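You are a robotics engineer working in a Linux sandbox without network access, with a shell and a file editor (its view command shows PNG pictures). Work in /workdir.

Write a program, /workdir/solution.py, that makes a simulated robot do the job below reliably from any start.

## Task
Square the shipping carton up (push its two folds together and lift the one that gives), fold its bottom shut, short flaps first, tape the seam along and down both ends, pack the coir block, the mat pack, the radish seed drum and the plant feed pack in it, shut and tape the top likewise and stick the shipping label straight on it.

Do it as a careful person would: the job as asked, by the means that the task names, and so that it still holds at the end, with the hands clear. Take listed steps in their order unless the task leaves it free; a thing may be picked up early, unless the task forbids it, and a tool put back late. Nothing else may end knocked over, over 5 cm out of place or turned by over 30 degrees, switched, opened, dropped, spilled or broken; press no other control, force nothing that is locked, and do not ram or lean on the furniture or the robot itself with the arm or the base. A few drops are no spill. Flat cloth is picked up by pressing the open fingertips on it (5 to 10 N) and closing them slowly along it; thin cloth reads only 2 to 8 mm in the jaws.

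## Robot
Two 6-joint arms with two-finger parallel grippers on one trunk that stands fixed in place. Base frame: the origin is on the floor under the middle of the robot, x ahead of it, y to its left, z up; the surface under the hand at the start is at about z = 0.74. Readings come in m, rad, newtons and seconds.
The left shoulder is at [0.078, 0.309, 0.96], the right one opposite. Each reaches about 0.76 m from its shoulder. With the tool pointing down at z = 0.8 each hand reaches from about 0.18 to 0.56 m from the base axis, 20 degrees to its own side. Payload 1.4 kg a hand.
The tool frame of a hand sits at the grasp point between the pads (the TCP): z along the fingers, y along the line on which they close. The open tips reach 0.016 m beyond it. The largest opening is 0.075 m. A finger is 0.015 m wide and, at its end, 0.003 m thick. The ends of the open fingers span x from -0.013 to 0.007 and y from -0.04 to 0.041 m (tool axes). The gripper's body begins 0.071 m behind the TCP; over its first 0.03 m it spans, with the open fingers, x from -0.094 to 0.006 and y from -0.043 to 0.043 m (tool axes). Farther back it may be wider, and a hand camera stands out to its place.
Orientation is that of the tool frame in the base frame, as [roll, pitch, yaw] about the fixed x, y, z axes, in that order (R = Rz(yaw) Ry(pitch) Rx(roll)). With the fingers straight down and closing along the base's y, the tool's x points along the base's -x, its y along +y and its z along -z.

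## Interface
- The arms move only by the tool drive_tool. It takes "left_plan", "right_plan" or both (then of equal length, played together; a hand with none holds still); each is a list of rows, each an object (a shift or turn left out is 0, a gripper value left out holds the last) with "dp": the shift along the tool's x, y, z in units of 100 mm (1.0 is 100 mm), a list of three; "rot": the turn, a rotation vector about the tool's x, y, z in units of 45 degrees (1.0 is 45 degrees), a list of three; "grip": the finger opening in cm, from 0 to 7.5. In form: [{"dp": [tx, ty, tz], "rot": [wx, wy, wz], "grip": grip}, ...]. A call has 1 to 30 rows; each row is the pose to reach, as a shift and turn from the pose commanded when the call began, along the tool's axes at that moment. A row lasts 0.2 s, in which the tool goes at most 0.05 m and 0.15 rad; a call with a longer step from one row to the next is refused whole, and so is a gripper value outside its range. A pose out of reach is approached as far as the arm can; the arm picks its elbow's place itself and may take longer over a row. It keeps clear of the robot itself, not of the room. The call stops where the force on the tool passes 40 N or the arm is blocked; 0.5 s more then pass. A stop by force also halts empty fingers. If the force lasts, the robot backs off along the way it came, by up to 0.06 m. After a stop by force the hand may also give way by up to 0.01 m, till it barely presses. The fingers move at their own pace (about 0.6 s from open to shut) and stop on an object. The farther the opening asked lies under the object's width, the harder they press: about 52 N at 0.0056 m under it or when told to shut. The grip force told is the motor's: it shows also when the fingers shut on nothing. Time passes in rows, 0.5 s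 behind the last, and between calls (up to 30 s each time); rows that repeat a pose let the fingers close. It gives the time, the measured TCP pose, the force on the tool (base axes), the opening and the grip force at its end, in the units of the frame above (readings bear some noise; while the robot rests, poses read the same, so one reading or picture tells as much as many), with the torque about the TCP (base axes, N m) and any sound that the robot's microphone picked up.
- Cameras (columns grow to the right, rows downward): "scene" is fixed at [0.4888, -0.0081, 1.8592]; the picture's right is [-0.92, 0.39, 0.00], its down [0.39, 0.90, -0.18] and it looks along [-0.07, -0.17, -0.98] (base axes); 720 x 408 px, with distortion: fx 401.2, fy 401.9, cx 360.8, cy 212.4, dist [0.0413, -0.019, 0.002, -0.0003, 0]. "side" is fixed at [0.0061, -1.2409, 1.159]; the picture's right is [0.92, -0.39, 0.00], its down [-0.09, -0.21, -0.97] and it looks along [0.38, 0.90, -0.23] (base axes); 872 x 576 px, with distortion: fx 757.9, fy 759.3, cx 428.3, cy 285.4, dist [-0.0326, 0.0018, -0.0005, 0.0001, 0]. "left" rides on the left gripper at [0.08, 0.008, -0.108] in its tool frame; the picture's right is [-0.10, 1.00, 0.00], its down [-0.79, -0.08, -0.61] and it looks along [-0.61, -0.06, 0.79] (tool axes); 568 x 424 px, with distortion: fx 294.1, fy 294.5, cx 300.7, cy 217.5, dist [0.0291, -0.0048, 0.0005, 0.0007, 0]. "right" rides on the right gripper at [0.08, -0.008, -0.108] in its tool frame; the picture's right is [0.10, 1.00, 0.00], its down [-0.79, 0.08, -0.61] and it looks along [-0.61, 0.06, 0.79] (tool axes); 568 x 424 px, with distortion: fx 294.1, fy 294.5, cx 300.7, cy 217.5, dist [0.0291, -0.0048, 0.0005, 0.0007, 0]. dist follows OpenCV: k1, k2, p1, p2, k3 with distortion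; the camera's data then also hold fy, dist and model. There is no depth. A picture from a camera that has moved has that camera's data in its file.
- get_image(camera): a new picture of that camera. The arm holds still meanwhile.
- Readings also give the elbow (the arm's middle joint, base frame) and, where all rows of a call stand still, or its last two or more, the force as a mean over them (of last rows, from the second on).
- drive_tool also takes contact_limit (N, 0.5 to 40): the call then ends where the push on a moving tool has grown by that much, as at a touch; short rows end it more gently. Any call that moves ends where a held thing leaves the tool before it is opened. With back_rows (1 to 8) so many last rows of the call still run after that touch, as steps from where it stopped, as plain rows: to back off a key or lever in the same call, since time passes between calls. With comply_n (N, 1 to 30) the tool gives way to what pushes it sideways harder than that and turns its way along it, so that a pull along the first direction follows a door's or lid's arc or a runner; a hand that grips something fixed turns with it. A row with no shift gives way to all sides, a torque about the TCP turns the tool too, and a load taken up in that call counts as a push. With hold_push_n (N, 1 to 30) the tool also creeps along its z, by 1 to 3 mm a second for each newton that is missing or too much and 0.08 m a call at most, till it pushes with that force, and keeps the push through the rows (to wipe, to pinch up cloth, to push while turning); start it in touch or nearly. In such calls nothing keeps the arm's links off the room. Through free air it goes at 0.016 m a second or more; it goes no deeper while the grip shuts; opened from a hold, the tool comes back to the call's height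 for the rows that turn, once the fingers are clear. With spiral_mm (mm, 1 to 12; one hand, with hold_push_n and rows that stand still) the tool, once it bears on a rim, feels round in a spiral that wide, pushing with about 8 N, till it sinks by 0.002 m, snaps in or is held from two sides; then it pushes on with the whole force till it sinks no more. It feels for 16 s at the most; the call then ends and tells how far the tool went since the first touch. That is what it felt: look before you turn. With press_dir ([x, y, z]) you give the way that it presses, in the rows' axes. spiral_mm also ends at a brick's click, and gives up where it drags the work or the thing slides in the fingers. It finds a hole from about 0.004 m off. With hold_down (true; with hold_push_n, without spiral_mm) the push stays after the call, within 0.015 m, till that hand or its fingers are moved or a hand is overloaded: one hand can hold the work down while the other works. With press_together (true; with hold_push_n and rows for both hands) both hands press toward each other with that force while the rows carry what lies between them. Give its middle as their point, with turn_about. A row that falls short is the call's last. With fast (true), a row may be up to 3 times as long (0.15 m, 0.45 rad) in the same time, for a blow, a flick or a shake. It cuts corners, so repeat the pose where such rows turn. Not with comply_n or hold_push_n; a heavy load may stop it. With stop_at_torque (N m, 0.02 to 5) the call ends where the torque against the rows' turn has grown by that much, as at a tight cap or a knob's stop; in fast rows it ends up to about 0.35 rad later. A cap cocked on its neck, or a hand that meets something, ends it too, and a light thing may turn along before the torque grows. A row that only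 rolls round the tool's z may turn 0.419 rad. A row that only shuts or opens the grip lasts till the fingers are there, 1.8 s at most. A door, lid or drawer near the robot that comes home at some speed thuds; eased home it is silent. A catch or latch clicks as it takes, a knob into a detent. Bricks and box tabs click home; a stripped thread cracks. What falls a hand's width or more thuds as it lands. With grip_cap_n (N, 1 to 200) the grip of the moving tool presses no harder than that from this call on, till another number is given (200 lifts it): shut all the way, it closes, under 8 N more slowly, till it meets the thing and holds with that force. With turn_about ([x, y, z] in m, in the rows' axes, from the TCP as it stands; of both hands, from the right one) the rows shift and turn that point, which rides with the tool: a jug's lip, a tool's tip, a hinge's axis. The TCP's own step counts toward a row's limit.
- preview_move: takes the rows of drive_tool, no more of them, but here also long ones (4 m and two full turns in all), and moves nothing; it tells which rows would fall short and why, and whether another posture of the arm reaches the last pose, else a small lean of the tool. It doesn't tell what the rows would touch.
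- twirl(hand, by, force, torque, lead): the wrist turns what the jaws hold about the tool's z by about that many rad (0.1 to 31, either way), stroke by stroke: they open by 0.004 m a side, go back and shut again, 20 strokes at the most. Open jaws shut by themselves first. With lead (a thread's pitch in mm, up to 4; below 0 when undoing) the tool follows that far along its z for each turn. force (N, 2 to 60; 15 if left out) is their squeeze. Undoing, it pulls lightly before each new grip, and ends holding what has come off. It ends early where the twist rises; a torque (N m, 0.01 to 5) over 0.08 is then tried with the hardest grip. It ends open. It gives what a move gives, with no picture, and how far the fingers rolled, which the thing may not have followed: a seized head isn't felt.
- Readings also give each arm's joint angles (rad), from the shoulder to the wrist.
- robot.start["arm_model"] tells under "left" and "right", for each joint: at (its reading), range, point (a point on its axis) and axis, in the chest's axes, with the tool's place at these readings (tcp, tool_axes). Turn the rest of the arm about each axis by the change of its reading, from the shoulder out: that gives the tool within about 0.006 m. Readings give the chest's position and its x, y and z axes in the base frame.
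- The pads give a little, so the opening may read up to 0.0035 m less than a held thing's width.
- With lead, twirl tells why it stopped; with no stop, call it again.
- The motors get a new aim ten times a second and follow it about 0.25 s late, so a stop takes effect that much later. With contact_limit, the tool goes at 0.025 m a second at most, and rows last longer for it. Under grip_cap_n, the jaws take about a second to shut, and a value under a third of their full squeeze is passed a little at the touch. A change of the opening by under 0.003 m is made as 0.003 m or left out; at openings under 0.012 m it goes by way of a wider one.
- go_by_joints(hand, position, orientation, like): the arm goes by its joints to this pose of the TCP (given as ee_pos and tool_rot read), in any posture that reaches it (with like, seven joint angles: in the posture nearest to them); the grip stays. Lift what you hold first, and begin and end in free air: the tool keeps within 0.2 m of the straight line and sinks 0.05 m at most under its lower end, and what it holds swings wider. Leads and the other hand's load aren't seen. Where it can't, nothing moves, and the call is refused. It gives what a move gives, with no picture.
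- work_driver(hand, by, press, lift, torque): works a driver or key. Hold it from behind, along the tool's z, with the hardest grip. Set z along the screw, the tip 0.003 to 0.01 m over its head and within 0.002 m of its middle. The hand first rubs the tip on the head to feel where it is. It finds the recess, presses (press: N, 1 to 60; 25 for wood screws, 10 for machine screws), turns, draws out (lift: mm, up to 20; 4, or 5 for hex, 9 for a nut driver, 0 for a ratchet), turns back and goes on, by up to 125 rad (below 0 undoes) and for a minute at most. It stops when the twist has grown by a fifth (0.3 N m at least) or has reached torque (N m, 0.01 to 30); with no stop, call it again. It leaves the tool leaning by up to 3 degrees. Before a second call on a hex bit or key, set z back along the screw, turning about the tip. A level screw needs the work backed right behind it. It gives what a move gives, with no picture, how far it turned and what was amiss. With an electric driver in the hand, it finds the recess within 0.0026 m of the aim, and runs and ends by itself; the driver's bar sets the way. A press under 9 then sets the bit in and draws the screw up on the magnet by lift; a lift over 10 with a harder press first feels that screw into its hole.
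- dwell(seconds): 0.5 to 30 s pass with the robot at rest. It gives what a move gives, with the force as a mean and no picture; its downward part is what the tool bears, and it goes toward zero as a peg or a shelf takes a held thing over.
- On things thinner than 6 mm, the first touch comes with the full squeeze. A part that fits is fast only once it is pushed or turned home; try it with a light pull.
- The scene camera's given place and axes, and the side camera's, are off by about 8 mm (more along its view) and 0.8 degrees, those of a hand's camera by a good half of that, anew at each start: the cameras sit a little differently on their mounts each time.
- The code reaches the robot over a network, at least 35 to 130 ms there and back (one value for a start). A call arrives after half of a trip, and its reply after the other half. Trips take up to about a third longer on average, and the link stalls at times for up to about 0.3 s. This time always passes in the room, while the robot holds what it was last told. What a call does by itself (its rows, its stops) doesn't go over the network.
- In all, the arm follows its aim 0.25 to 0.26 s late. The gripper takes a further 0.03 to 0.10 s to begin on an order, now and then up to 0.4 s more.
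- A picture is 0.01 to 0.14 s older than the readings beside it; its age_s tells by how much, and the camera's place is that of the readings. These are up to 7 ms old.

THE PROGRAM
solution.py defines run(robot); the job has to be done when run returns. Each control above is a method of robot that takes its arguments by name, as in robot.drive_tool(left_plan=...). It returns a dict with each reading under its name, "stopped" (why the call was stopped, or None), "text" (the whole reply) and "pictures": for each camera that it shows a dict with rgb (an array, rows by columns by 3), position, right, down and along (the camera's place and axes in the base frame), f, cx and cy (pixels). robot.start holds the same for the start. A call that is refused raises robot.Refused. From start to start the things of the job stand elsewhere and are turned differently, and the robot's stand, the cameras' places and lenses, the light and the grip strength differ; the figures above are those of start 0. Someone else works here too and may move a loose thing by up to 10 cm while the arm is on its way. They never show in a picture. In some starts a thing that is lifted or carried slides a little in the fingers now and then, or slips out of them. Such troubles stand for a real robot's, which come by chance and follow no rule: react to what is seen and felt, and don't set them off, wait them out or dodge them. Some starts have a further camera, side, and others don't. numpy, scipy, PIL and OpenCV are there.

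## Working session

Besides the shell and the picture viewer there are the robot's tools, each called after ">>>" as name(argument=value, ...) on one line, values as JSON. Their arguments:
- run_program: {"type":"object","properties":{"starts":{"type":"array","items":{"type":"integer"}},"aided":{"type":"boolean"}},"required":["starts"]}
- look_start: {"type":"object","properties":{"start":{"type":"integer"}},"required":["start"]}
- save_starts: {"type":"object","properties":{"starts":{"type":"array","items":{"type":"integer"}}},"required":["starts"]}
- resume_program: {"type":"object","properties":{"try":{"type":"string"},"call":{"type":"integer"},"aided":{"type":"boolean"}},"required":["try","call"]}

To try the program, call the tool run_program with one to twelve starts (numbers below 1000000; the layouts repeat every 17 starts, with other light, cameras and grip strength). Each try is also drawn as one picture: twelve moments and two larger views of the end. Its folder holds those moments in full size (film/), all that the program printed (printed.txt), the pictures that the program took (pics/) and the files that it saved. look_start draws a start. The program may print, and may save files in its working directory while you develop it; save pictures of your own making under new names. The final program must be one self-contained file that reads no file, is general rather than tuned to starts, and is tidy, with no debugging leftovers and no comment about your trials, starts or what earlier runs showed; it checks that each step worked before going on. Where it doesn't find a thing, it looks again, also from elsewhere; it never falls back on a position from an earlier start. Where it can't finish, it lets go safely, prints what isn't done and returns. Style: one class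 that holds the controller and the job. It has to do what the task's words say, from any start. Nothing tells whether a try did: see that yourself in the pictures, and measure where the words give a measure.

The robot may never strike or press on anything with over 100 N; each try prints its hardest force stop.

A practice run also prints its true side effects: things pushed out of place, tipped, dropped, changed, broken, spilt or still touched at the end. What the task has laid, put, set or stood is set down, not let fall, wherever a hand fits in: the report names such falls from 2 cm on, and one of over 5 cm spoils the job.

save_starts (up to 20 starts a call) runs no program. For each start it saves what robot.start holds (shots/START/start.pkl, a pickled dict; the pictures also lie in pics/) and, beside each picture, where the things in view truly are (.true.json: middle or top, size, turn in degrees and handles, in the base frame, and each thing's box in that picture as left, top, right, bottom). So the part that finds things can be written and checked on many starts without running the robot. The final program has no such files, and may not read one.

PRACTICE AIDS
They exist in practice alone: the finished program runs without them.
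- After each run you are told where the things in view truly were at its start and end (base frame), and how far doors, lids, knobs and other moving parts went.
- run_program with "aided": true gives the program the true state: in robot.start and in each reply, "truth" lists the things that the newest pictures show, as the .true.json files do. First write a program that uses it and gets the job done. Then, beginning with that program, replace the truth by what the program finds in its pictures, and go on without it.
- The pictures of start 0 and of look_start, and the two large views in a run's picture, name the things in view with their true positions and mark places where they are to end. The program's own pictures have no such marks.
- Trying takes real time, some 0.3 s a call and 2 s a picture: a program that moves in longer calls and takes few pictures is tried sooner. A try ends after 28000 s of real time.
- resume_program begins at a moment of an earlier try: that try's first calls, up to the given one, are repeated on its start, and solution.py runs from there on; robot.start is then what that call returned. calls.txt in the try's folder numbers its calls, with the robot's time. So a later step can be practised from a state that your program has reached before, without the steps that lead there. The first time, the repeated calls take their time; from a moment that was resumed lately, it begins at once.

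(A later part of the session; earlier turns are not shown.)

View /workdir/v/a.png

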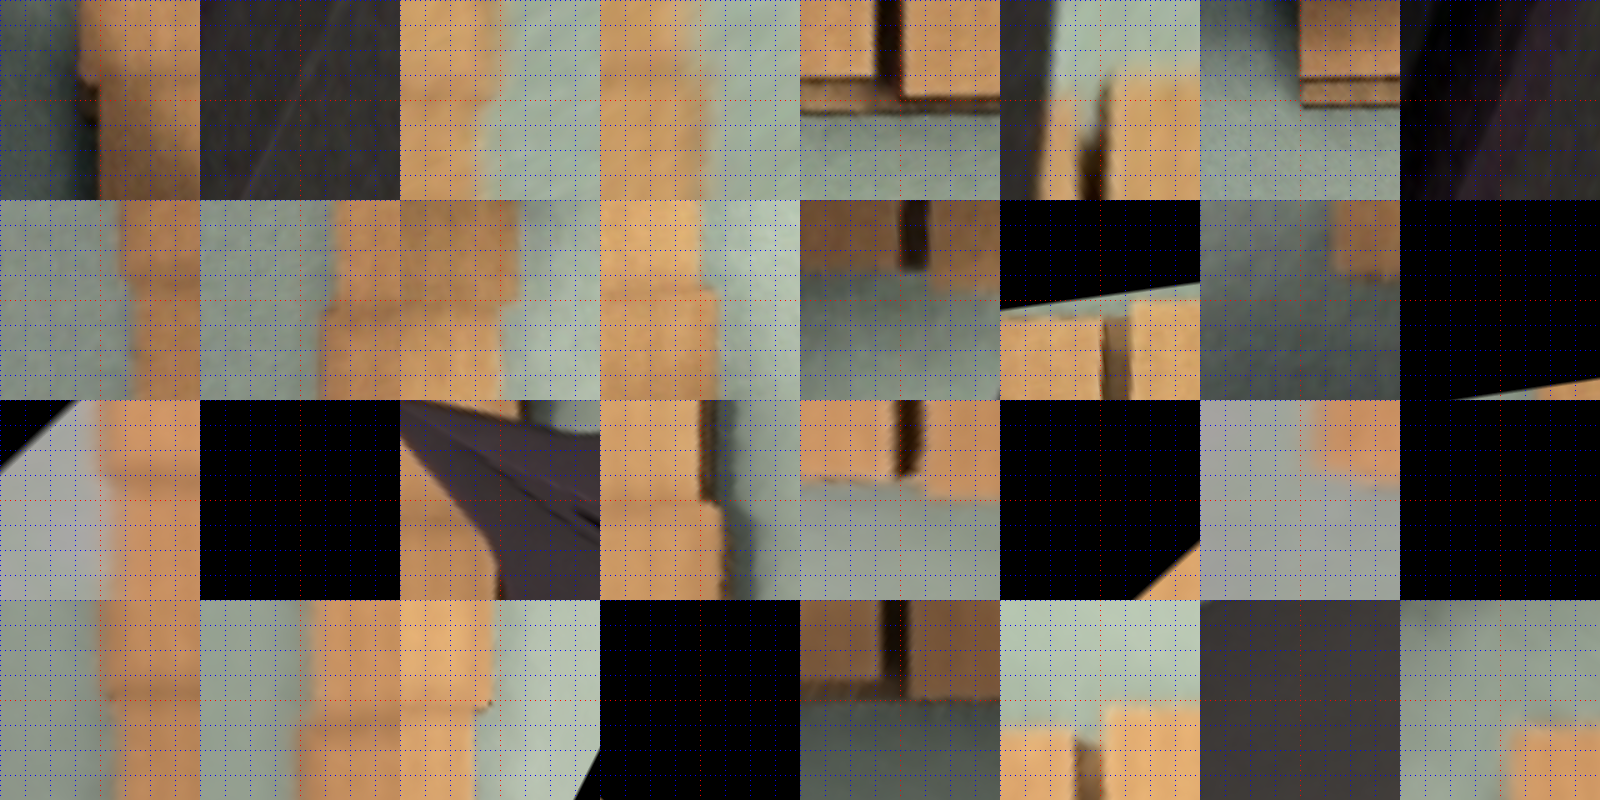

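```bash
cd /workdir && sed -i 's/vec(half\[0\] - 0.005 \* (k % 2), FLAP/vec(half[0] - 0.003, FLAP/' src/10_shapes.py && sed -i 's/\[0.005\] \* 3, \[0.6/[0.015] * 3, [0.6/' src/40_look.py && cat > a.py <<'E'
from off import *
import collections
L=[load(f) for f in views(sys.argv[1])[3:]]; s=L[-1][0]; V=[v for _,v in L]
print(s.calibrate(V,1e-5)); c=s.things['carton']
for h in SIDE: e=s.arms[h].error; print(h,e[:6]/DEG,e[6:9]*1000,e[9:]/DEG)
for k,m in s.mounts.items(): print(k,m[:3]*1000,m[3:]/DEG)
PL=carton_plates(c); names=list(PL); boxes=placed(PL.values(),c.p,c.R); acc=collections.defaultdict(list)
for (s0,_),v in zip(L,V):
    im=np.clip(tints(v.rgb)@np.float32((0,1,-1)),-.05,.65); p,R=v.p,v.R; x=np.zeros(6)
    def put(x): v.p=p+x[:3]; v.R=spin(x[3:])@R
    for reach in (8,5,3,3):
        put(x); w,l,n=outline(v,boxes,0.005); P=spots(boxes,w,l); px=project(v,P); o,f=find_steps(v,im,px,n,reach); g=f>.2; F=px+o[:,None]*n
        def m(x): put(x); return ((project(v,P)-F)*n).sum(1)[g]
        x=improve(m,x,np.r_[[.01]*3,[.03]*3],reach/4,.3)
    r=m(x); T=s0.pose(v.camera).p if v.camera in SIDE else c.p
    print(v.camera[0],len(r),'%.2f'%r.std(),np.round((x[:3]+np.cross(x[3:],T-p))*1000,1),np.round(x[3:]/DEG,1),np.round(v.q,1) if v.camera in SIDE else '',s0.arms[v.camera].slack if v.camera in SIDE else '')
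    if v.camera in SIDE:
      for k,ll,rr,pp in zip(w[g],l[g],r,P[g]): acc[str(names[k]),tuple(int(a) for a in ll)].append(-rr*((pp-v.p)@v.R[:,2])/v.K[0,0]*1000)
print('; '.join(f'{k[0]}{k[1]} {np.median(a):.1f}'.replace("'",'').replace(', ',',') for k,a in sorted(acc.items()) if len(a)>40))
E
python3 a.py 017_start5
```

```text
0.8229875851021226
left [-0.062 -0.051  1.343  4.808  0.904 -0.411] [24.562 -2.929 -1.608] [ 0.707 -0.221  0.005]
right [-0.701  0.69   0.276 -3.969 -1.308 -0.465] [-18.086   0.657  -2.486] [-0.667 -1.455 -0.063]
left [-1.909  2.206 -3.625] [-0.161 -0.031  0.048]
right [ 2.513  3.822 -1.863] [ 0.532 -0.131 -0.194]
scene [ 1.532  2.134 -0.65 ] [ 0.587 -0.389 -0.717]
s 345 0.27 [ 0.1 -0.1 -0.6] [ 0.  -0.4  0.1]  
l 250 0.53 [-1.   0.   0.1] [ 0.1 -0.4 -0.1] [0.7 0.6 1.2 1.2 1.5 0.7] [ 1.  1. -1.  1. -1.  1.]
l 186 0.39 [-1.1  1.7  0.2] [-0.4 -0.2  0.1] [1.3 0.2 1.8 1.2 2.1 0. ] [ 1. -1.  1. -1.  1. -1.]
l 180 0.51 [ 0.5 -4.9 -1.7] [ 0.1  0.5 -0.2] [0.4 0.  2.5 0.1 0.9 1.1] [-1. -1.  1. -1. -1.  1.]
l 136 0.32 [ 0.  -1.4  0.8] [-0.4  0.2 -0.2] [1.1 0.3 2.2 0.1 1.8 1.9] [ 1.  1. -1.  1.  1.  1.]
l 120 0.31 [-7.2  2.1  6.6] [-0.1  0.3 -1. ] [0.3 1.1 1.1 1.1 0.5 1.9] [-1.  1. -1.  1. -1.  1.]
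l 104 0.34 [ 0.3 -2.2 -1.1] [-0.1  0.4  0.2] [ 1.1  0.6  1.9  0.1  1.9 -1.3] [ 1. -1.  1. -1.  1. -1.]
l 190 0.36 [ 1.2 -1.3 -1.2] [0.  0.3 0.2] [ 0.3 -0.1  2.3  0.5  1.1 -1.9] [-1. -1.  1.  1. -1. -1.]
l 169 0.38 [ 0.8 -0.4  1.7] [ 0.2 -0.3 -0.3] [ 0.4  0.5  1.4  1.2  1.1 -1.8] [ 1.  1. -1.  1. -1.  1.]
l 189 0.45 [-1.5  1.4  1.4] [ 0.  -0.2  0.1] [ 1.1  0.9  0.8  1.3  1.9 -1.8] [ 1.  1. -1.  1.  1. -1.]
l 209 0.44 [-3.2 -2.4 -0.1] [ 0.   0.1 -0.2] [ 1.2 -0.5  2.6  0.4  2.  -1.5] [ 1. -1.  1. -1.  1.  1.]
r 251 0.55 [-0.7 -0.3  1. ] [-0.  -0.2 -0.2] [0.5 0.  1.9 1.  1.3 0.6] [ 1.  1. -1.  1. -1.  1.]
r 181 0.44 [-0.1  1.   0.7] [-0.1  0.1  0.1] [ 0.  -0.7  2.6  0.7  1.   1.2] [-1. -1.  1. -1. -1.  1.]
r 155 0.45 [4.  2.8 0.8] [-0.3  0.6  0.7] [-0.5  0.5  2.3  0.6  0.6  1.7] [-1.  1. -1. -1. -1.  1.]
r 112 0.56 [-0.1  1.1  1.6] [ 0.1  0.4 -0.2] [ 0.5  0.2  2.7 -0.5  1.4  1.8] [ 1. -1.  1. -1.  1.  1.]
r 152 0.43 [ 0.7  3.5 -0.9] [-0.5  0.2  0.2] [0.2 1.1 1.  1.3 0.7 1.4] [-1.  1. -1.  1. -1. -1.]
r 210 0.28 [-2.8 -1.6  1.6] [0.4 0.1 0.1] [0.8 0.6 1.1 1.3 1.8 1.8] [ 1. -1.  1.  1.  1.  1.]
r 172 0.33 [ 0.7 -2.2  2.5] [ 0.2  0.2 -0.2] [ 1.2  0.1  2.1  0.7  2.3 -1.3] [ 1. -1.  1. -1.  1. -1.]
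r 204 0.73 [ 2.4 -0.3  1. ] [0.1 0.8 0. ] [ 0.3 -0.3  2.8  0.   1.5 -1.9] [-1. -1.  1. -1. -1. -1.]
r 182 0.61 [3.  0.9 0.6] [-0.2  0.4  0.3] [ 0.1  0.3  1.5  1.3  1.3 -1.8] [-1.  1. -1.  1. -1.  1.]
r 173 0.73 [ 1.2 -2.   3.7] [ 0.9  0.2 -0.2] [ 1.1  1.   1.1  1.3  2.2 -1.9] [ 1.  1. -1. -1.  1. -1.]
s 344 0.26 [ 0.1 -0.1 -0.5] [ 0.  -0.4  0.1]  
(back,-1)(0,-1,-1) -0.0; (back,-1)(0,-1,1) -0.0; (back,-1)(1,0,1) -0.2; (back,1)(0,1,1) -0.0; (back,1)(1,0,1) 0.0; (front,-1)(0,-1,-1) -0.2; (front,-1)(0,-1,1) -0.1; (front,-1)(1,0,-1) 0.1; (front,-1)(1,0,1) -0.4; (front,1)(0,1,-1) -0.1; (left,-1)(-1,0,1) -0.1; (left,-1)(0,-1,1) -0.0; (left,1)(-1,0,1) 0.0; (left,1)(0,1,1) -0.1; back(1,0,1) 0.1; front(1,0,-1) 1.0; front(1,0,1) 0.2; left(-1,0,1) 0.1; right(-1,0,1) -0.1
```

```bash
cd /workdir && cat > j1.py <<'E'
def job(s):
    s.truth(); s.table_z=0.745
    s.stow('left','right'); s.look('scene'); s.truth(); c=s.things['carton']=s.true_flat()
    for h in SIDE:
        W=s.survey_poses(h,22)
        for w in W+W[-2::-4]: s.travel(**{h:w}); s.look(h); s.truth()
        s.robot.dwell(seconds=1); s.look(h)
        s.stow(h)
    s.look('scene'); s.mark('end')
E
./mk 5 j1.py
```

```text
dry ok 5 61 167.3 real 1 cpu 1
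```

>>> run_program(starts=[22], aided=true)

```text
start 22: the program ran to its end; ended at 187 s after 123 calls; force stops 0; side effects: none; picture: runs/018_start22/film.png
truly, at the start (base frame, m): shipping carton middle [0.406, 0.003, 0.746], turned -92.0 degrees; coir block middle [0.597, 0.152, 0.76], turned 82.0 degrees; shipping carton inside top [0.361, 0.005, 0.823], turned -92.0 degrees; mat pack middle [0.628, 0.032, 0.758], turned -19.0 degrees; radish seed drum middle [0.606, -0.323, 0.766], turned 131.0 degrees; plant feed pack middle [0.614, -0.239, 0.765], turned -28.0 degrees; shipping label middle [0.417, 0.313, 0.82], turned -92.0 degrees; green tape gun middle [0.447, -0.461, 0.773], turned 2.0 degrees; label feeder middle [0.443, 0.312, 0.782], turned -92.0 degrees; shipping carton right bottom flap middle [0.314, -0.173, 0.749], turned to -0.0 degrees (shut 90.0, open 0.0); shipping carton right wall middle [0.399, -0.177, 0.749], turned to 2.0 degrees (shut 90.0, open 0.0); shipping carton back bottom flap middle [0.311, -0.143, 0.755], turned to 0.0 degrees (shut 90.0, open 0.0); shipping carton back wall middle [0.4, -0.147, 0.755], turned to 178.0 degrees (shut 90.0, open 0.0); shipping carton right top flap middle [0.484, -0.18, 0.749], turned to -0.0 degrees (shut 90.0, open 0.0)
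truly, at the end (base frame, m): shipping carton middle [0.406, 0.003, 0.746], turned -92.0 degrees; coir block middle [0.597, 0.152, 0.76], turned 82.0 degrees; shipping carton inside top [0.361, 0.005, 0.823], turned -92.0 degrees; mat pack middle [0.628, 0.032, 0.758], turned -19.0 degrees; radish seed drum middle [0.606, -0.323, 0.766], turned 131.0 degrees; plant feed pack middle [0.614, -0.239, 0.765], turned -28.0 degrees; shipping label middle [0.417, 0.313, 0.82], turned -92.0 degrees; label feeder middle [0.443, 0.312, 0.782], turned -92.0 degrees
truly, parts that move: shipping carton right bottom flap turns from 90 (shut) to 0 (open) degrees: -0 at the start, -0 to -0 on the way, -0 at the end; shipping carton right wall turns from 90 (shut) to 0 (open) degrees: 2 at the start, 2 to 2 on the way, 2 at the end; shipping carton back bottom flap turns from 90 (shut) to 0 (open) degrees: 0 at the start, 0 to 0 on the way, 0 at the end; shipping carton back wall turns from 90 (shut) to 0 (open) degrees: 178 at the start, 178 to 178 on the way, 178 at the end; shipping carton right top flap turns from 90 (shut) to 0 (open) degrees: -0 at the start, -0 to -0 on the way, -0 at the end; shipping carton left bottom flap turns from 90 (shut) to 0 (open) degrees: 0 at the start, 0 to 0 on the way, 0 at the end; shipping carton front bottom flap turns from 90 (shut) to 0 (open) degrees: 0 at the start, 0 to 0 on the way, 0 at the end; shipping carton left wall turns from 90 (shut) to 0 (open) degrees: 2 at the start, 2 to 2 on the way, 2 at the end
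```

```bash
cd /workdir && cat > a.py <<'E'
from off import *
L=[load(f) for f in views(sys.argv[1])[3:]]; s=L[-1][0]; V=[v for _,v in L]
print(s.calibrate(V,1e-5)); c=s.things['carton']
for h in SIDE: e=s.arms[h].error; print(h,e[:6]/DEG,e[6:9]*1000,e[9:]/DEG)
PL=carton_plates(c); boxes=placed(PL.values(),c.p,c.R); D=[]
for (s0,_),v in zip(L,V):
    if v.camera not in SIDE: continue
    im=np.clip(tints(v.rgb)@np.float32((0,1,-1)),-.05,.65); p,R=v.p,v.R; x=np.zeros(6)
    def put(x): v.p=p+x[:3]; v.R=spin(x[3:])@R
    for reach in (12,8,5,3,3):
        put(x); w,l,n=outline(v,boxes,0.005); P=spots(boxes,w,l); px=project(v,P); o,f=find_steps(v,im,px,n,reach); g=f>.2; F=px+o[:,None]*n
        def m(x): put(x); return ((project(v,P)-F)*n).sum(1)[g]
        x=improve(m,x,np.r_[[.01]*3,[.03]*3],reach/4,.3)
    J=np.column_stack([(m(x+1e-5*e)-m(x))/1e-5 for e in np.eye(6)]); m(x)
    C=np.linalg.inv(J.T@J*.1/.25+np.diag(1/np.r_[[.01]*3,[.03]*3]**2))+np.diag(np.r_[[.0005]*3,[.002]*3]**2)
    D.append(Record(h=v.camera,q=v.q,p=v.p,R=v.R,W=np.linalg.cholesky(np.linalg.inv(C)).T,slack=s0.arms[v.camera].slack,lens=s.lenses[v.camera]))
pickle.dump(D,open(f'/tmp/D{sys.argv[1]}.pk','wb'))
E
cat > b.py <<'E'
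from off import *
from scipy.optimize import least_squares
def grav(q,h):
    (s,u),(e,f),(k,w),(p,t)=links(q,h); r=rot(Z,-SIDE[h]*q[0]/DEG)[:,0]
    ms=[((s+e)/2,.8),(e,.6),((e+k)/2,.5),(k,.4),(k+WRIST*w[:,2],.4),(p+t@vec(-.04,0,-.1),.9)]
    return np.r_[0,[sum(m*(c-o)@r for c,m in ms[i:])/n for o,i,n in((s,0,.7),(e,2,.5),(k,4,.12))],np.cross(w[:,0],ms[5][0]-ms[4][0])[2]/.06,0]
ex={'none':lambda d:[], 'slack':lambda d:[d.slack],'grav':lambda d:[grav(d.q,d.h)],'sgn':lambda d:[np.tanh(10*grav(d.q,d.h))],'gain':lambda d:[d.q-vec(.5,.3,1.8,.6,1.5,0)],'sin':lambda d:[np.sin(d.q),np.cos(d.q)],
 'slack+grav':lambda d:[d.slack,grav(d.q,d.h)],'gain+grav':lambda d:[d.q-vec(.5,.3,1.8,.6,1.5,0),grav(d.q,d.h)]}
for run in sys.argv[1:]:
  for h in SIDE:
    D=[d for d in pickle.load(open(f'/tmp/D{run}.pk','rb')) if d.h==h]; print(run,h,(D[-1].p-D[-2].p)*1000,unspin(D[-1].R@D[-2].R.T)/DEG)
    for name,f in ex.items():
        E=[np.reshape(f(d),(-1,6)) for d in D]; n=E[0].size; sp=np.r_[[.04]*6,[.02]*3,[.01]*3,[.004]*3,[.007]*3,[.01]*n]
        def res(x,raw=False):
            o=[]
            for d,e in zip(D,E):
                T,R=true_forward(d.q+(e*x[18:].reshape(-1,6)).sum(0),h,x[:12]); p,R=T+R@d.lens.p,R@d.lens.R; p,R=p+R@x[12:15],R@spin(x[15:18])
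                r=np.r_[p-d.p,cv2.Rodrigues(R@d.R.T)[0].ravel()]; o.append(r[:3]+np.cross(r[3:],T-p) if raw else d.W@r)
            return np.array(o) if raw else np.r_[np.ravel(o),x/sp]
        r=least_squares(res,np.zeros(18+n),x_scale=sp,max_nfev=6); print(' ',name,round(2*r.cost),'%.1f'%np.median(1000*norm(res(r.x,1))),np.round(r.x[18:]/DEG,2))
E
python3 a.py 018_start22; python3 a.py 017_start5 >/dev/null; python3 b.py 018_start22
```

```text
0.7783951626082694
left [ 0.689 -0.308  1.105  5.623  1.472  0.91 ] [28.39  -2.319 -3.786] [ 0.296 -0.061 -0.062]
right [ 0.084  0.912  0.255 -3.985 -1.17   0.524] [-15.171  -3.745  -2.506] [-0.518 -1.523  0.008]
018_start22 left [ 0.372  3.533 -0.754] [ 0.185  0.027 -0.473]
  none 1066 3.3 []
  slack 608 2.2 [-0.34 -0.19 -0.05 -0.17 -0.11 -0.15]
  grav 968 3.4 [-0.   -0.33  0.51  0.49  0.83  0.  ]
  sgn 1005 3.3 [ 0.   -0.21  0.    0.19  0.3   0.  ]
  gain 912 3.6 [-0.46 -0.69 -0.66 -0.83 -0.74 -0.02]
  sin 840 3.7 [-0.17 -0.69 -0.79  0.25 -0.38 -0.03  0.48  0.34  0.88  1.72  0.89  0.26]
  slack+grav 577 2.4 [-0.34 -0.16 -0.01 -0.14 -0.12 -0.16  0.   -0.08  0.73  0.31  0.11  0.  ]
  gain+grav 877 3.5 [-0.42  0.59 -0.75 -0.61 -0.97 -0.02  0.   -1.42  0.54  0.38 -0.32  0.  ]
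018_start22 right [ 0.304 -0.666 -0.22 ] [-0.001 -0.292  0.338]
  none 283 1.8 []
  slack 159 1.7 [-0.15 -0.   -0.04 -0.13 -0.13 -0.17]
  grav 208 1.4 [-0.    0.29  0.16  0.65 -0.59  0.  ]
  sgn 235 1.5 [ 0.   -0.03  0.01  0.22 -0.14  0.  ]
  gain 217 1.6 [-0.22 -0.03 -0.23 -0.37 -0.33 -0.07]
  sin 197 1.6 [-0.29 -0.18  0.   -0.19 -0.37 -0.09 -0.09 -0.46  0.31  0.6   0.33  0.1 ]
  slack+grav 128 1.6 [-0.14 -0.03 -0.04 -0.09 -0.11 -0.16 -0.    0.28  0.12  0.46 -0.32  0.  ]
  gain+grav 189 1.5 [-0.17  0.41 -0.21 -0.18 -0.16 -0.05 -0.   -0.29  0.37  0.47 -0.35  0.  ]
```

```bash
cd /workdir && python3 - <<'E'
from off import *
for h in SIDE:
    D=[d for d in pickle.load(open('/tmp/D018_start22.pk','rb')) if d.h==h]; print((D[-1].q-D[-2].q)/DEG,D[-1].slack)
E
python3 - <<'E'
s=open('/workdir/src/40_look.py').read()
s=s.replace('''    def look(self, camera):
''','''    def look(self, camera):
        if camera in SIDE:
            self.reading = self.robot.dwell(seconds=0.5)
''')
open('/workdir/src/40_look.py','w').write(s)
E
./mk 5 j1.py
```

```text
[-0.024  0.15  -0.264  0.412  0.37  -0.396] [ 1.  1. -1.  1.  1. -1.]
[-0.001 -0.064 -0.013 -0.061  0.052 -0.291] [ 1. -1.  1. -1.  1. -1.]
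dry ok 5 61 167.3 real 1 cpu 1
```

>>> run_program(starts=[5], aided=true)

```text
start 5: the program ran to its end; ended at 246 s after 181 calls; force stops 0; side effects: none; picture: runs/019_start5/film.png
truly, at the start (base frame, m): shipping carton middle [0.406, 0.003, 0.746], turned -92.0 degrees; coir block middle [0.597, 0.152, 0.76], turned 82.0 degrees; shipping carton inside top [0.361, 0.005, 0.822], turned -92.0 degrees; mat pack middle [0.628, 0.032, 0.758], turned -19.0 degrees; radish seed drum middle [0.606, -0.323, 0.766], turned 131.0 degrees; plant feed pack middle [0.614, -0.239, 0.765], turned -28.0 degrees; shipping label middle [0.417, 0.313, 0.819], turned -92.0 degrees; green tape gun middle [0.447, -0.461, 0.773], turned 2.0 degrees; shipping carton left bottom flap middle [0.322, 0.037, 0.752], turned to 0.0 degrees (shut 90.0, open 0.0); shipping carton front bottom flap middle [0.317, 0.007, 0.746], turned to 0.0 degrees (shut 90.0, open 0.0); shipping carton left wall middle [0.407, 0.033, 0.752], turned to 2.0 degrees (shut 90.0, open 0.0); label feeder middle [0.443, 0.312, 0.781], turned -92.0 degrees; shipping carton left top flap middle [0.492, 0.03, 0.752], turned to 0.0 degrees (shut 90.0, open 0.0); shipping carton back bottom flap middle [0.311, -0.143, 0.755], turned to 0.0 degrees (shut 90.0, open 0.0); shipping carton front top flap middle [0.494, 0.0, 0.746], turned to 0.0 degrees (shut 90.0, open 0.0); shipping carton back wall middle [0.4, -0.147, 0.755], turned to 178.0 degrees (shut 90.0, open 0.0)
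truly, at the end (base frame, m): shipping carton middle [0.406, 0.003, 0.746], turned -92.0 degrees; coir block middle [0.597, 0.152, 0.76], turned 82.0 degrees; shipping carton inside top [0.361, 0.005, 0.822], turned -92.0 degrees; mat pack middle [0.628, 0.032, 0.758], turned -19.0 degrees; radish seed drum middle [0.606, -0.323, 0.766], turned 131.0 degrees; plant feed pack middle [0.614, -0.239, 0.765], turned -28.0 degrees; shipping label middle [0.417, 0.313, 0.819], turned -92.0 degrees; label feeder middle [0.443, 0.312, 0.781], turned -92.0 degrees
truly, parts that move: shipping carton left bottom flap turns from 90 (shut) to 0 (open) degrees: 0 at the start, 0 to 0 on the way, 0 at the end; shipping carton front bottom flap turns from 90 (shut) to 0 (open) degrees: 0 at the start, 0 to 0 on the way, 0 at the end; shipping carton left wall turns from 90 (shut) to 0 (open) degrees: 2 at the start, 2 to 2 on the way, 2 at the end; shipping carton left top flap turns from 90 (shut) to 0 (open) degrees: 0 at the start, 0 to 0 on the way, 0 at the end; shipping carton back bottom flap turns from 90 (shut) to 0 (open) degrees: 0 at the start, 0 to 0 on the way, 0 at the end; shipping carton front top flap turns from 90 (shut) to 0 (open) degrees: 0 at the start, 0 to 0 on the way, 0 at the end; shipping carton back wall turns from 90 (shut) to 0 (open) degrees: 178 at the start, 178 to 178 on the way, 178 at the end; shipping carton right bottom flap turns from 90 (shut) to 0 (open) degrees: -0 at the start, -0 to -0 on the way, -0 at the end
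```

```bash
cd /workdir && python3 a.py 019_start5; python3 b.py 019_start5
```

```text
0.8196542594611431
left [ 0.187  0.118  0.5    6.018  1.333 -0.157] [23.998 -4.206 -7.339] [-0.024 -0.232 -0.016]
right [-0.135  0.857  0.079 -3.786 -1.11   0.193] [-15.979  -2.493  -2.033] [-0.545 -1.438 -0.012]
019_start5 left [-0.127 -0.789  0.394] [ 0.12  -0.022  0.008]
  none 752 2.9 []
  slack 578 2.7 [-0.14 -0.21 -0.22 -0.28 -0.08 -0.08]
  grav 671 3.5 [ 0.   -0.36 -0.08  0.65  0.44  0.  ]
  sgn 727 2.9 [-0.   -0.21  0.    0.19  0.2   0.  ]
  gain 651 3.4 [-0.33 -0.6  -0.4  -0.75 -0.41  0.02]
  sin 627 3.2 [ 0.18 -0.72 -0.03 -0.06  0.4   0.03  0.76 -0.15  0.48  1.2   0.57  0.09]
  slack+grav 520 3.2 [-0.14 -0.18 -0.22 -0.27 -0.06 -0.06  0.   -0.21  0.    0.66  0.42  0.  ]
  gain+grav 634 3.5 [-0.29  0.43 -0.5  -0.54 -0.28  0.01  0.   -1.16  0.07  0.38  0.09  0.  ]
019_start5 right [ 0.01  -0.018 -0.001] [0.002 0.002 0.002]
  none 242 1.4 []
  slack 130 1.4 [-0.18 -0.01 -0.06 -0.11 -0.1  -0.11]
  grav 182 1.2 [-0.    0.33  0.18  0.55 -0.54  0.  ]
  sgn 197 1.3 [-0.   -0.02  0.01  0.21 -0.14  0.  ]
  gain 181 1.3 [-0.3  -0.05 -0.25 -0.3  -0.28 -0.04]
  sin 166 1.3 [-0.35 -0.19  0.03 -0.17 -0.33 -0.05 -0.01 -0.4   0.32  0.45  0.3   0.11]
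  slack+grav 103 1.4 [-0.17 -0.04 -0.06 -0.07 -0.09 -0.09  0.    0.29  0.09  0.41 -0.27  0.  ]
  gain+grav 156 1.1 [-0.24  0.28 -0.25 -0.05 -0.17 -0.02  0.   -0.23  0.16  0.55 -0.27  0.  ]
```

```bash
cd /workdir && cat > c.py <<'E'
exec(open('b.py').read().split('ex=')[0])
def m_none(d,x,T,R): return T,R
def m_pos(d,x,T,R): return T+forward(d.q+x*4,d.h)[0]-forward(d.q,d.h)[0],R
def m_link(d,x,T,R):
    L=links(d.q,d.h); return T+rot(Z,-SIDE[d.h]*d.q[0]/DEG)@x[:3]+L[0][1]@vec(0,0,x[3])+L[1][1]@vec(0,0,x[4])+L[2][1]@vec(x[5],0,x[6]),R
def m_rot(d,x,T,R): return T,spin(3*x[:3])@R@spin(3*x[3:6])
def m_out(d,x,T,R): return T,R
for run in sys.argv[1:]:
  for h in SIDE:
    D=[d for d in pickle.load(open(f'/tmp/D{run}.pk','rb')) if d.h==h]; print(run,h)
    for f,n in ((m_none,0),(m_pos,6),(m_link,7),(m_rot,6)):
        sp=np.r_[[.06]*6,[.03]*3,[.01]*3,[.004]*3,[.007]*3,.005,[.01]*n]
        def res(x,raw=False):
            o=[]
            for d in D:
                T,R=f(d,x[19:],*true_forward(d.q+x[18]*d.slack,h,x[:12])); p,R=T+R@d.lens.p,R@d.lens.R; p,R=p+R@x[12:15],R@spin(x[15:18])
                r=np.r_[p-d.p,cv2.Rodrigues(R@d.R.T)[0].ravel()]; o.append(r[:3]+np.cross(r[3:],T-p) if raw else d.W@r)
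            return np.array(o) if raw else np.r_[np.ravel(o),x/sp]
        r=least_squares(res,np.zeros(19+n),x_scale=sp,max_nfev=6); print(' ',f.__name__,round(2*r.cost),'%.1f'%np.median(1000*norm(res(r.x,1))),np.round(r.x[:6]/DEG,1),np.round(r.x[6:9]*1000),np.round(r.x[18:]*1000,1))
        if n==0: print(np.round((r.fun[:6*len(D)].reshape(-1,6)**2).sum(1)).astype(int))
E
python3 c.py 019_start5
```

```text
019_start5 left
  m_none 616 2.7 [ 0.6  0.9 -0.2  6.   1.5  0.1] [21.  1. -1.] [-2.7]
[ 13  10 138  16   7   1   7  20  19   2  17  11   4  13   9  10   6   7   9  10  18 162  33   7   4  19  11  13  14]
  m_pos 599 2.9 [ 0.6  3.8 -2.   4.9  1.4  0.1] [21.  2. -2.] [ -2.7   0.  -13.    7.6   3.5   1.1  10.9]
  m_link 545 2.8 [ 0.6  1.2 -0.9  6.1  1.5  0.2] [19.  1. -3.] [-2.8  1.7  2.  -0.4 -2.8  1.1  1.4 -6.6]
  m_rot 612 2.8 [ 0.6  1.1 -0.2  5.8  1.5  0.4] [21.  2. -2.] [-2.8  1.3  1.3 -0.1  0.3 -0.5  1.7]
019_start5 right
  m_none 163 1.3 [-0.   0.8  0.1 -3.8 -1.1  0.2] [-16.  -3.  -0.] [-1.9]
[ 1  4  1 13  5  3  8  3  1  3 13  6  5  9  6  4  5  2  5 12  7 12  8  5  4  2  4  2  2]
  m_pos 148 1.4 [-0.1  0.8 -1.5 -2.4 -1.   0.1] [-15.  -3.   0.] [-2.   0.3  0.9  6.  -4.2 -0.3  5. ]
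  m_link 130 1.3 [-0.1  0.9 -0.4 -3.7 -1.1  0.2] [-14.  -2.  -3.] [-1.9 -2.4  0.8 -0.3 -0.6 -0.4  0.3 -1.4]
  m_rot 155 1.5 [ 0.   0.5  0.1 -3.6 -1.   0.3] [-15.  -3.   1.] [-2.   1.7 -1.7 -0.5  0.3  1.3 -0.9]
```

```bash
cd /workdir && sed -i 's/if d.h==h\]; print(run,h)/if d.h==h]; print(run,h,D[2].q,D[21].q); D=D[:2]+D[3:21]+D[22:]/' c.py && python3 c.py 019_start5 | head -6; python3 - <<'E'
from off import *
L=[load(f) for f in views('019_start5')[3:]]; s=L[-1][0]; V=[v for _,v in L]
s.calibrate(V,1e-5); c=s.things['carton']; M,r=s._dbg; ims=[]
for k in (3,22):
    v,P,F,N=M[k]; B=placed(carton_plates(c).values(),c.p,c.R); ims.append(dots(dots(masked(v),project(v,spots(B,*outline(v,B)[:2]))),F,(0,0,255)))
mont(ims,2,568)
E
```

```text
019_start5 left [0.317 1.071 1.132 1.063 0.458 1.904] [ 0.528  1.035  0.901  1.083  1.011 -0.374]
  m_none 173 1.9 [ 0.4  0.3  0.   6.2  1.3 -0. ] [23. -2. -7.] [-1.9]
[ 4  4  6  5  4 12  8 12  3  9  3  4  3  9  6  4  5  9 10  4  9  4  4 11  9  4  4]
  m_pos 168 1.8 [0.5 0.5 0.5 5.6 1.4 0. ] [23. -3. -8.] [-2.  -0.9 -1.2 -1.9  2.7 -0.6  2.3]
  m_link 165 1.8 [ 0.4  0.4 -0.2  6.3  1.3 -0. ] [23. -2. -7.] [-2.1 -0.5  0.3 -0.8 -0.   0.9  0.3 -2. ]
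  m_rot 170 1.8 [0.3 0.3 0.  6.2 1.3 0.2] [23. -3. -7.] [-2.   0.1 -0.2 -1.3 -0.2 -0.3  1. ]
```

View /workdir/v/a.png

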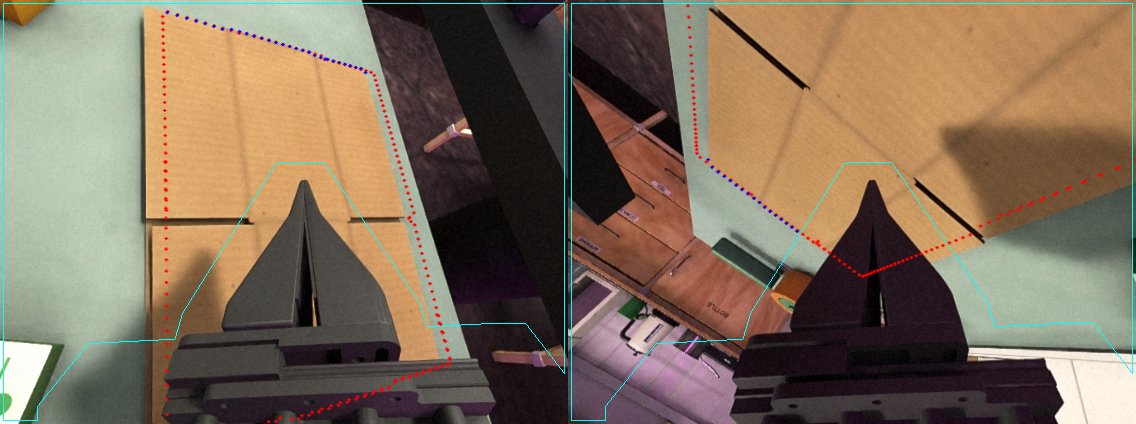

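```bash
cd /workdir && sed -i 's/for reach in (12,8,5,3,3)/for reach in (40,25,12,8,5,3,3)/' a.py && python3 a.py 019_start5 > /dev/null; python3 a.py 018_start22 > /dev/null; cat > c.py <<'E'
exec(open('b.py').read().split('ex=')[0])
for run in sys.argv[1:]:
    h='left'; D=[d for d in pickle.load(open(f'/tmp/D{run}.pk','rb')) if d.h==h]; LL=[load(f)[0] for f in views(run,h)[1:]]
    sp=np.r_[[.06]*6,[.03]*3,[.01]*3,[.004]*3,[.007]*3]
    def res(x,raw=False):
        o=[]
        for d in D:
            T,R=true_forward(d.q-.002*d.slack,h,x[:12]); p,R=T+R@d.lens.p,R@d.lens.R; p,R=p+R@x[12:15],R@spin(x[15:18])
            r=np.r_[p-d.p,cv2.Rodrigues(R@d.R.T)[0].ravel()]; e=-(r[:3]+np.cross(r[3:],T-p)); o.append(np.r_[e*1000,-r[3:]/DEG,(T+e-forward(d.q,h)[0])*1000,T*100] if raw else d.W@r)
        return np.array(o) if raw else np.r_[np.ravel(o),x/sp]
    r=least_squares(res,np.zeros(18),x_scale=sp,max_nfev=6); r=least_squares(res,r.x,x_scale=sp,max_nfev=16,loss='cauchy')
    for d,e,s in zip(D,res(r.x,1),LL):
        if norm(e[:3])>3.5 or d.q[1]>.8: print(np.round(d.q,1),np.round(e[:6],1),np.round(e[6:]),np.abs(np.delete(s.reading['left_joint angles'],2)-d.q).max().round(3))
E
python3 c.py 019_start5 018_start22; grep -n '!' runs/019_start5/log.txt | head -3
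```

```text
[0.7 1.2 0.7 1.2 1.  1.2] [-17.3   0.4   1.4   0.2   0.4  -0.5] [-12.  11.  -7.  39. -10.  83.] 0.002
[0.3 1.1 1.1 1.1 0.5 1.9] [-11.4  -1.8  -0.7   0.    0.4  -0.6] [ -3.  -2. -12.  48.  -1.  87.] 0.007
[1.  1.  0.9 1.3 2.  1.9] [ 1.   0.1  0.5 -0.1 -0.   0. ] [10. 20. -5. 36. -8. 84.] 0.003
[ 1.1  0.9  1.3  0.9  2.2 -0.5] [ 0.7 -0.5 -0.5  0.2 -0.2  0. ] [15. 16. -2. 36. -3. 83.] 0.001
[ 1.   0.3  1.5  1.   1.8 -1.7] [ 0.6 -3.5  2.1  0.8  0.1  0.1] [ 12.  14. -11.  38.   1. 100.] 0.001
[ 1.1  0.9  0.8  1.3  1.9 -1.8] [ 1.7  0.9 -1.   0.4  0.1  0. ] [ 16.  19. -10.  39. -11.  94.] 0.004
[ 0.5  1.   0.9  1.1  1.  -0.4] [-11.6   2.    1.    0.1   0.4  -0.2] [-9. 15. -5. 44.  0. 83.] 0.003
[0.7 1.2 0.8 1.2 1.  1.2] [-16.9   0.6   1.4   0.3   0.3  -0.5] [-11.  12.  -6.  38. -10.  83.] 0.007
[0.3 1.1 1.1 1.1 0.5 1.9] [-10.6  -1.8  -1.6   0.1   0.4  -0.7] [ -2.  -2. -12.  48.  -1.  87.] 0.005
[1.  1.  0.9 1.3 2.  1.9] [ 0.  -1.  -0.4  0.  -0.  -0.1] [10. 19. -6. 36. -8. 84.] 0.002
[ 1.1  0.9  1.3  0.9  2.2 -0.5] [1.7 0.3 0.4 0.  0.  0.1] [17. 18. -0. 36. -3. 83.] 0.003
[ 1.1  1.1  0.7  1.2  2.  -1.6] [ 0.6  0.6 -1.3  0.   0.1  0. ] [14. 20. -6. 41. -9. 84.] 0.007
[ 0.5  1.   0.9  1.1  1.  -0.4] [-12.8   2.3  -0.7   0.1   0.4  -0.3] [-11.  13.  -6.  44.   1.  82.] 0.007
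[ 0.5  1.   0.9  1.1  1.  -0.4] [-12.1   1.3   0.2   0.1   0.2  -0.4] [-10.  12.  -5.  44.   0.  83.] 0.005
[ 1.2  0.9  1.3  0.9  2.2 -0.5] [1.3 0.6 0.3 0.1 0.  0.1] [17. 19. -0. 36. -3. 83.] 0.005
[1.  1.  0.9 1.3 2.  1.9] [ 0.4  0.8 -0.1 -0.   0.1  0.1] [12. 22. -5. 36. -8. 84.] 0.003
```

```bash
cd /workdir && cat >> c.py <<'E'
    print(r.x[:6]/DEG,r.x[6:9]*1000,r.x[9:12]/DEG)
    for d,e in zip(D,res(r.x,1)):
        p,R=forward(d.q,h); dq=inverse(p+r.x[6:9],R,h)[0]-d.q; dq2=inverse(p+r.x[6:9]+e[:3]/1000,R,h)[0]-d.q
        if norm(dq)>.17: print(np.round(e[0]),dq,dq2)
E
sed -i 's/        if norm(e\[:3\])>3.5 or/        if 0 and/' c.py; python3 c.py 019_start5 018_start22; python3 - <<'E'
from off import *
L=[load(f) for f in views('019_start5')[2:]]; s=L[-1][0]; V=[v for _,v in L]
s.calibrate(V,1e-5); ims=[]
for v in V[:2]:
  for h in SIDE:
    a,b=np.meshgrid(np.linspace(-.15,.15,300),np.linspace(.15,-.15,300)); im=sample(v.rgb,project(v,arm_foot(h)+np.stack([a,b,a*0-.07],-1))).copy(); im=np.clip(im*2.,0,255).astype(np.uint8)
    im[150,::5]=im[::5,150]=(255,0,0); cv2.circle(im,(150,150),60,(0,255,0)); ims.append(im)
mont(ims,4,300)
E
```

```text
[ 0.424  0.107 -0.027  6.282  1.339 -0.006] [23.389 -1.993 -7.089] [ 0.195 -0.253 -0.012]
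-17.0 [-0.024  0.256 -0.487  0.248 -0.    -0.029] [-0.005  0.058 -0.094  0.039 -0.    -0.006]
-11.0 [-0.011  0.139 -0.249  0.131  0.001 -0.024] [-0.     0.074 -0.116  0.042  0.    -0.001]
-0.0 [ 0.004  0.099 -0.149  0.042 -0.001  0.009] [ 0.009  0.094 -0.146  0.038 -0.002  0.017]
1.0 [-0.037  0.088 -0.137  0.032  0.001 -0.041] [-0.039  0.09  -0.144  0.036  0.001 -0.043]
-1.0 [-0.112  0.058  0.008 -0.103 -0.069 -0.096] [-0.105  0.056  0.006 -0.098 -0.065 -0.09 ]
1.0 [-0.017  0.101 -0.131  0.039 -0.001 -0.02 ] [-0.018  0.103 -0.136  0.042 -0.001 -0.021]
-12.0 [-0.019  0.177 -0.317  0.152 -0.002 -0.022] [-0.011  0.076 -0.122  0.053 -0.001 -0.013]
1.0 [-0.017  0.101 -0.13   0.039 -0.001 -0.02 ] [-0.019  0.106 -0.139  0.043 -0.001 -0.022]
-1.0 [-0.112  0.059  0.007 -0.104 -0.069 -0.096] [-0.106  0.058  0.006 -0.1   -0.065 -0.091]
[ 0.421 -0.026  0.396  5.988  1.372  0.616] [24.28  -2.198 -4.55 ] [ 0.29  -0.153 -0.012]
-0.0 [-0.034  0.094 -0.134  0.044 -0.002 -0.034] [-0.033  0.094 -0.137  0.046 -0.002 -0.033]
-17.0 [-0.025  0.268 -0.52   0.269 -0.    -0.03 ] [-0.006  0.063 -0.113  0.054 -0.    -0.008]
-11.0 [-0.011  0.145 -0.271  0.148  0.002 -0.024] [-0.001  0.083 -0.139  0.059  0.    -0.002]
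-1.0 [-0.018  0.087 -0.139  0.063 -0.003 -0.021] [-0.022  0.083 -0.132  0.062 -0.003 -0.025]
0.0 [-0.038  0.093 -0.157  0.047  0.    -0.042] [-0.037  0.1   -0.169  0.052  0.    -0.041]
0.0 [ 0.005  0.099 -0.16   0.053 -0.001  0.01 ] [ 0.007  0.1   -0.157  0.047 -0.001  0.013]
-0.0 [-0.02   0.114 -0.175  0.07  -0.004 -0.021] [-0.017  0.115 -0.181  0.073 -0.003 -0.018]
1.0 [-0.039  0.128 -0.235  0.09  -0.002 -0.042] [-0.04   0.123 -0.219  0.079 -0.002 -0.044]
-13.0 [-0.019  0.18  -0.334  0.166 -0.002 -0.023] [-0.011  0.072 -0.118  0.053 -0.001 -0.013]
-2.0 [-0.118  0.056 -0.001 -0.095 -0.073 -0.1  ] [-0.107  0.053 -0.    -0.089 -0.067 -0.092]
-12.0 [-0.019  0.182 -0.336  0.166 -0.002 -0.023] [-0.01   0.078 -0.133  0.062 -0.001 -0.012]
0.0 [-0.039  0.094 -0.16   0.048  0.001 -0.042] [-0.04   0.091 -0.153  0.044  0.001 -0.044]
1.0 [-0.033  0.093 -0.132  0.043 -0.002 -0.034] [-0.034  0.097 -0.139  0.046 -0.002 -0.035]
1.0 [-0.033  0.093 -0.133  0.043 -0.002 -0.034] [-0.037  0.092 -0.126  0.039 -0.002 -0.037]
```

View /workdir/v/a.png

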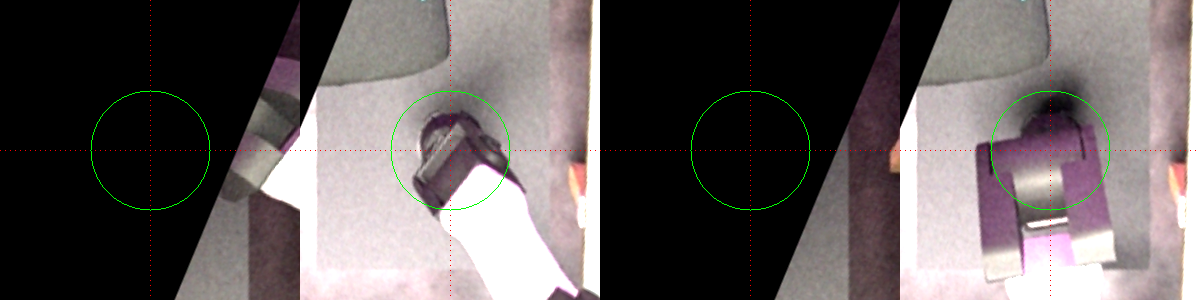

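```bash
cd /workdir && cat > j2.py <<'E'
def job(s):
    s.truth(); s.table_z=0.745
    s.stow('left','right'); s.look('scene'); s.truth(); c=s.things['carton']=s.true_flat()
    for h,sw in (('left',[(.3,.8,1.6,2.9),(.6,1.57,1.6,2.7),(.6,1.,1.2,3.1),(1.0,1.9,1.7,3.1)]),('right',[(.0,1.2,1.6,3.),(.7,1.7,1.7,3.1)])):
        for q1,q5,q6,pitch in sw:
            for q3 in (1.9,1.6,1.4,1.25,1.1,.95,.8,.65):
                q2=1.33-(q3-.24)/2-(.0 if q5!=1.57 else .05); q=vec(q1,q2,q3,min(pitch-q2-q3,1.3),q5,q6)
                while s.clearance(h,s.balls(h,q,0))<.05: q[1]-=.04
                s.travel(**{h:Way(*forward(q,h),0.)}); s.look(h); s.truth()
        s.stow(h)
E
./mk 5 j2.py
```

```text
dry ok 5 52 82.2 real 0 cpu 1
```

>>> run_program(starts=[5], aided=true)

```text
start 5: the program ran to its end; ended at 145 s after 149 calls; force stops 0; side effects: none; picture: runs/020_start5/film.png
truly, at the start (base frame, m): shipping carton middle [0.406, 0.003, 0.746], turned -92.0 degrees; coir block middle [0.597, 0.152, 0.76], turned 82.0 degrees; shipping carton inside top [0.361, 0.005, 0.822], turned -92.0 degrees; mat pack middle [0.628, 0.032, 0.758], turned -19.0 degrees; radish seed drum middle [0.606, -0.323, 0.766], turned 131.0 degrees; plant feed pack middle [0.614, -0.239, 0.765], turned -28.0 degrees; shipping label middle [0.417, 0.313, 0.819], turned -92.0 degrees; green tape gun middle [0.447, -0.461, 0.773], turned 2.0 degrees; shipping carton left bottom flap middle [0.322, 0.037, 0.752], turned to 0.0 degrees (shut 90.0, open 0.0); shipping carton front bottom flap middle [0.317, 0.007, 0.746], turned to 0.0 degrees (shut 90.0, open 0.0); shipping carton left wall middle [0.407, 0.033, 0.752], turned to 2.0 degrees (shut 90.0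, open 0.0); label feeder middle [0.443, 0.312, 0.781], turned -92.0 degrees; shipping carton left top flap middle [0.492, 0.03, 0.752], turned to 0.0 degrees (shut 90.0, open 0.0); shipping carton back bottom flap middle [0.311, -0.143, 0.755], turned to 0.0 degrees (shut 90.0, open 0.0); shipping carton front top flap middle [0.494, 0.0, 0.746], turned to 0.0 degrees (shut 90.0, open 0.0); shipping carton back wall middle [0.4, -0.147, 0.755], turned to 178.0 degrees (shut 90.0, open 0.0)
truly, at the end (base frame, m): shipping carton middle [0.406, 0.003, 0.746], turned -92.0 degrees; coir block middle [0.597, 0.152, 0.76], turned 82.0 degrees; shipping carton inside top [0.361, 0.005, 0.822], turned -92.0 degrees; mat pack middle [0.628, 0.032, 0.758], turned -19.0 degrees; radish seed drum middle [0.606, -0.323, 0.766], turned 131.0 degrees; plant feed pack middle [0.614, -0.239, 0.765], turned -28.0 degrees; shipping label middle [0.417, 0.313, 0.819], turned -92.0 degrees; label feeder middle [0.443, 0.312, 0.781], turned -92.0 degrees
truly, parts that move: shipping carton left bottom flap turns from 90 (shut) to 0 (open) degrees: 0 at the start, 0 to 0 on the way, 0 at the end; shipping carton front bottom flap turns from 90 (shut) to 0 (open) degrees: 0 at the start, 0 to 0 on the way, 0 at the end; shipping carton left wall turns from 90 (shut) to 0 (open) degrees: 2 at the start, 2 to 2 on the way, 2 at the end; shipping carton left top flap turns from 90 (shut) to 0 (open) degrees: 0 at the start, 0 to 0 on the way, 0 at the end; shipping carton back bottom flap turns from 90 (shut) to 0 (open) degrees: 0 at the start, 0 to 0 on the way, 0 at the end; shipping carton front top flap turns from 90 (shut) to 0 (open) degrees: 0 at the start, 0 to 0 on the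 way, 0 at the end; shipping carton back wall turns from 90 (shut) to 0 (open) degrees: 178 at the start, 178 to 178 on the way, 178 at the end; shipping carton right bottom flap turns from 90 (shut) to 0 (open) degrees: -0 at the start, -0 to -0 on the way, -0 at the end
```

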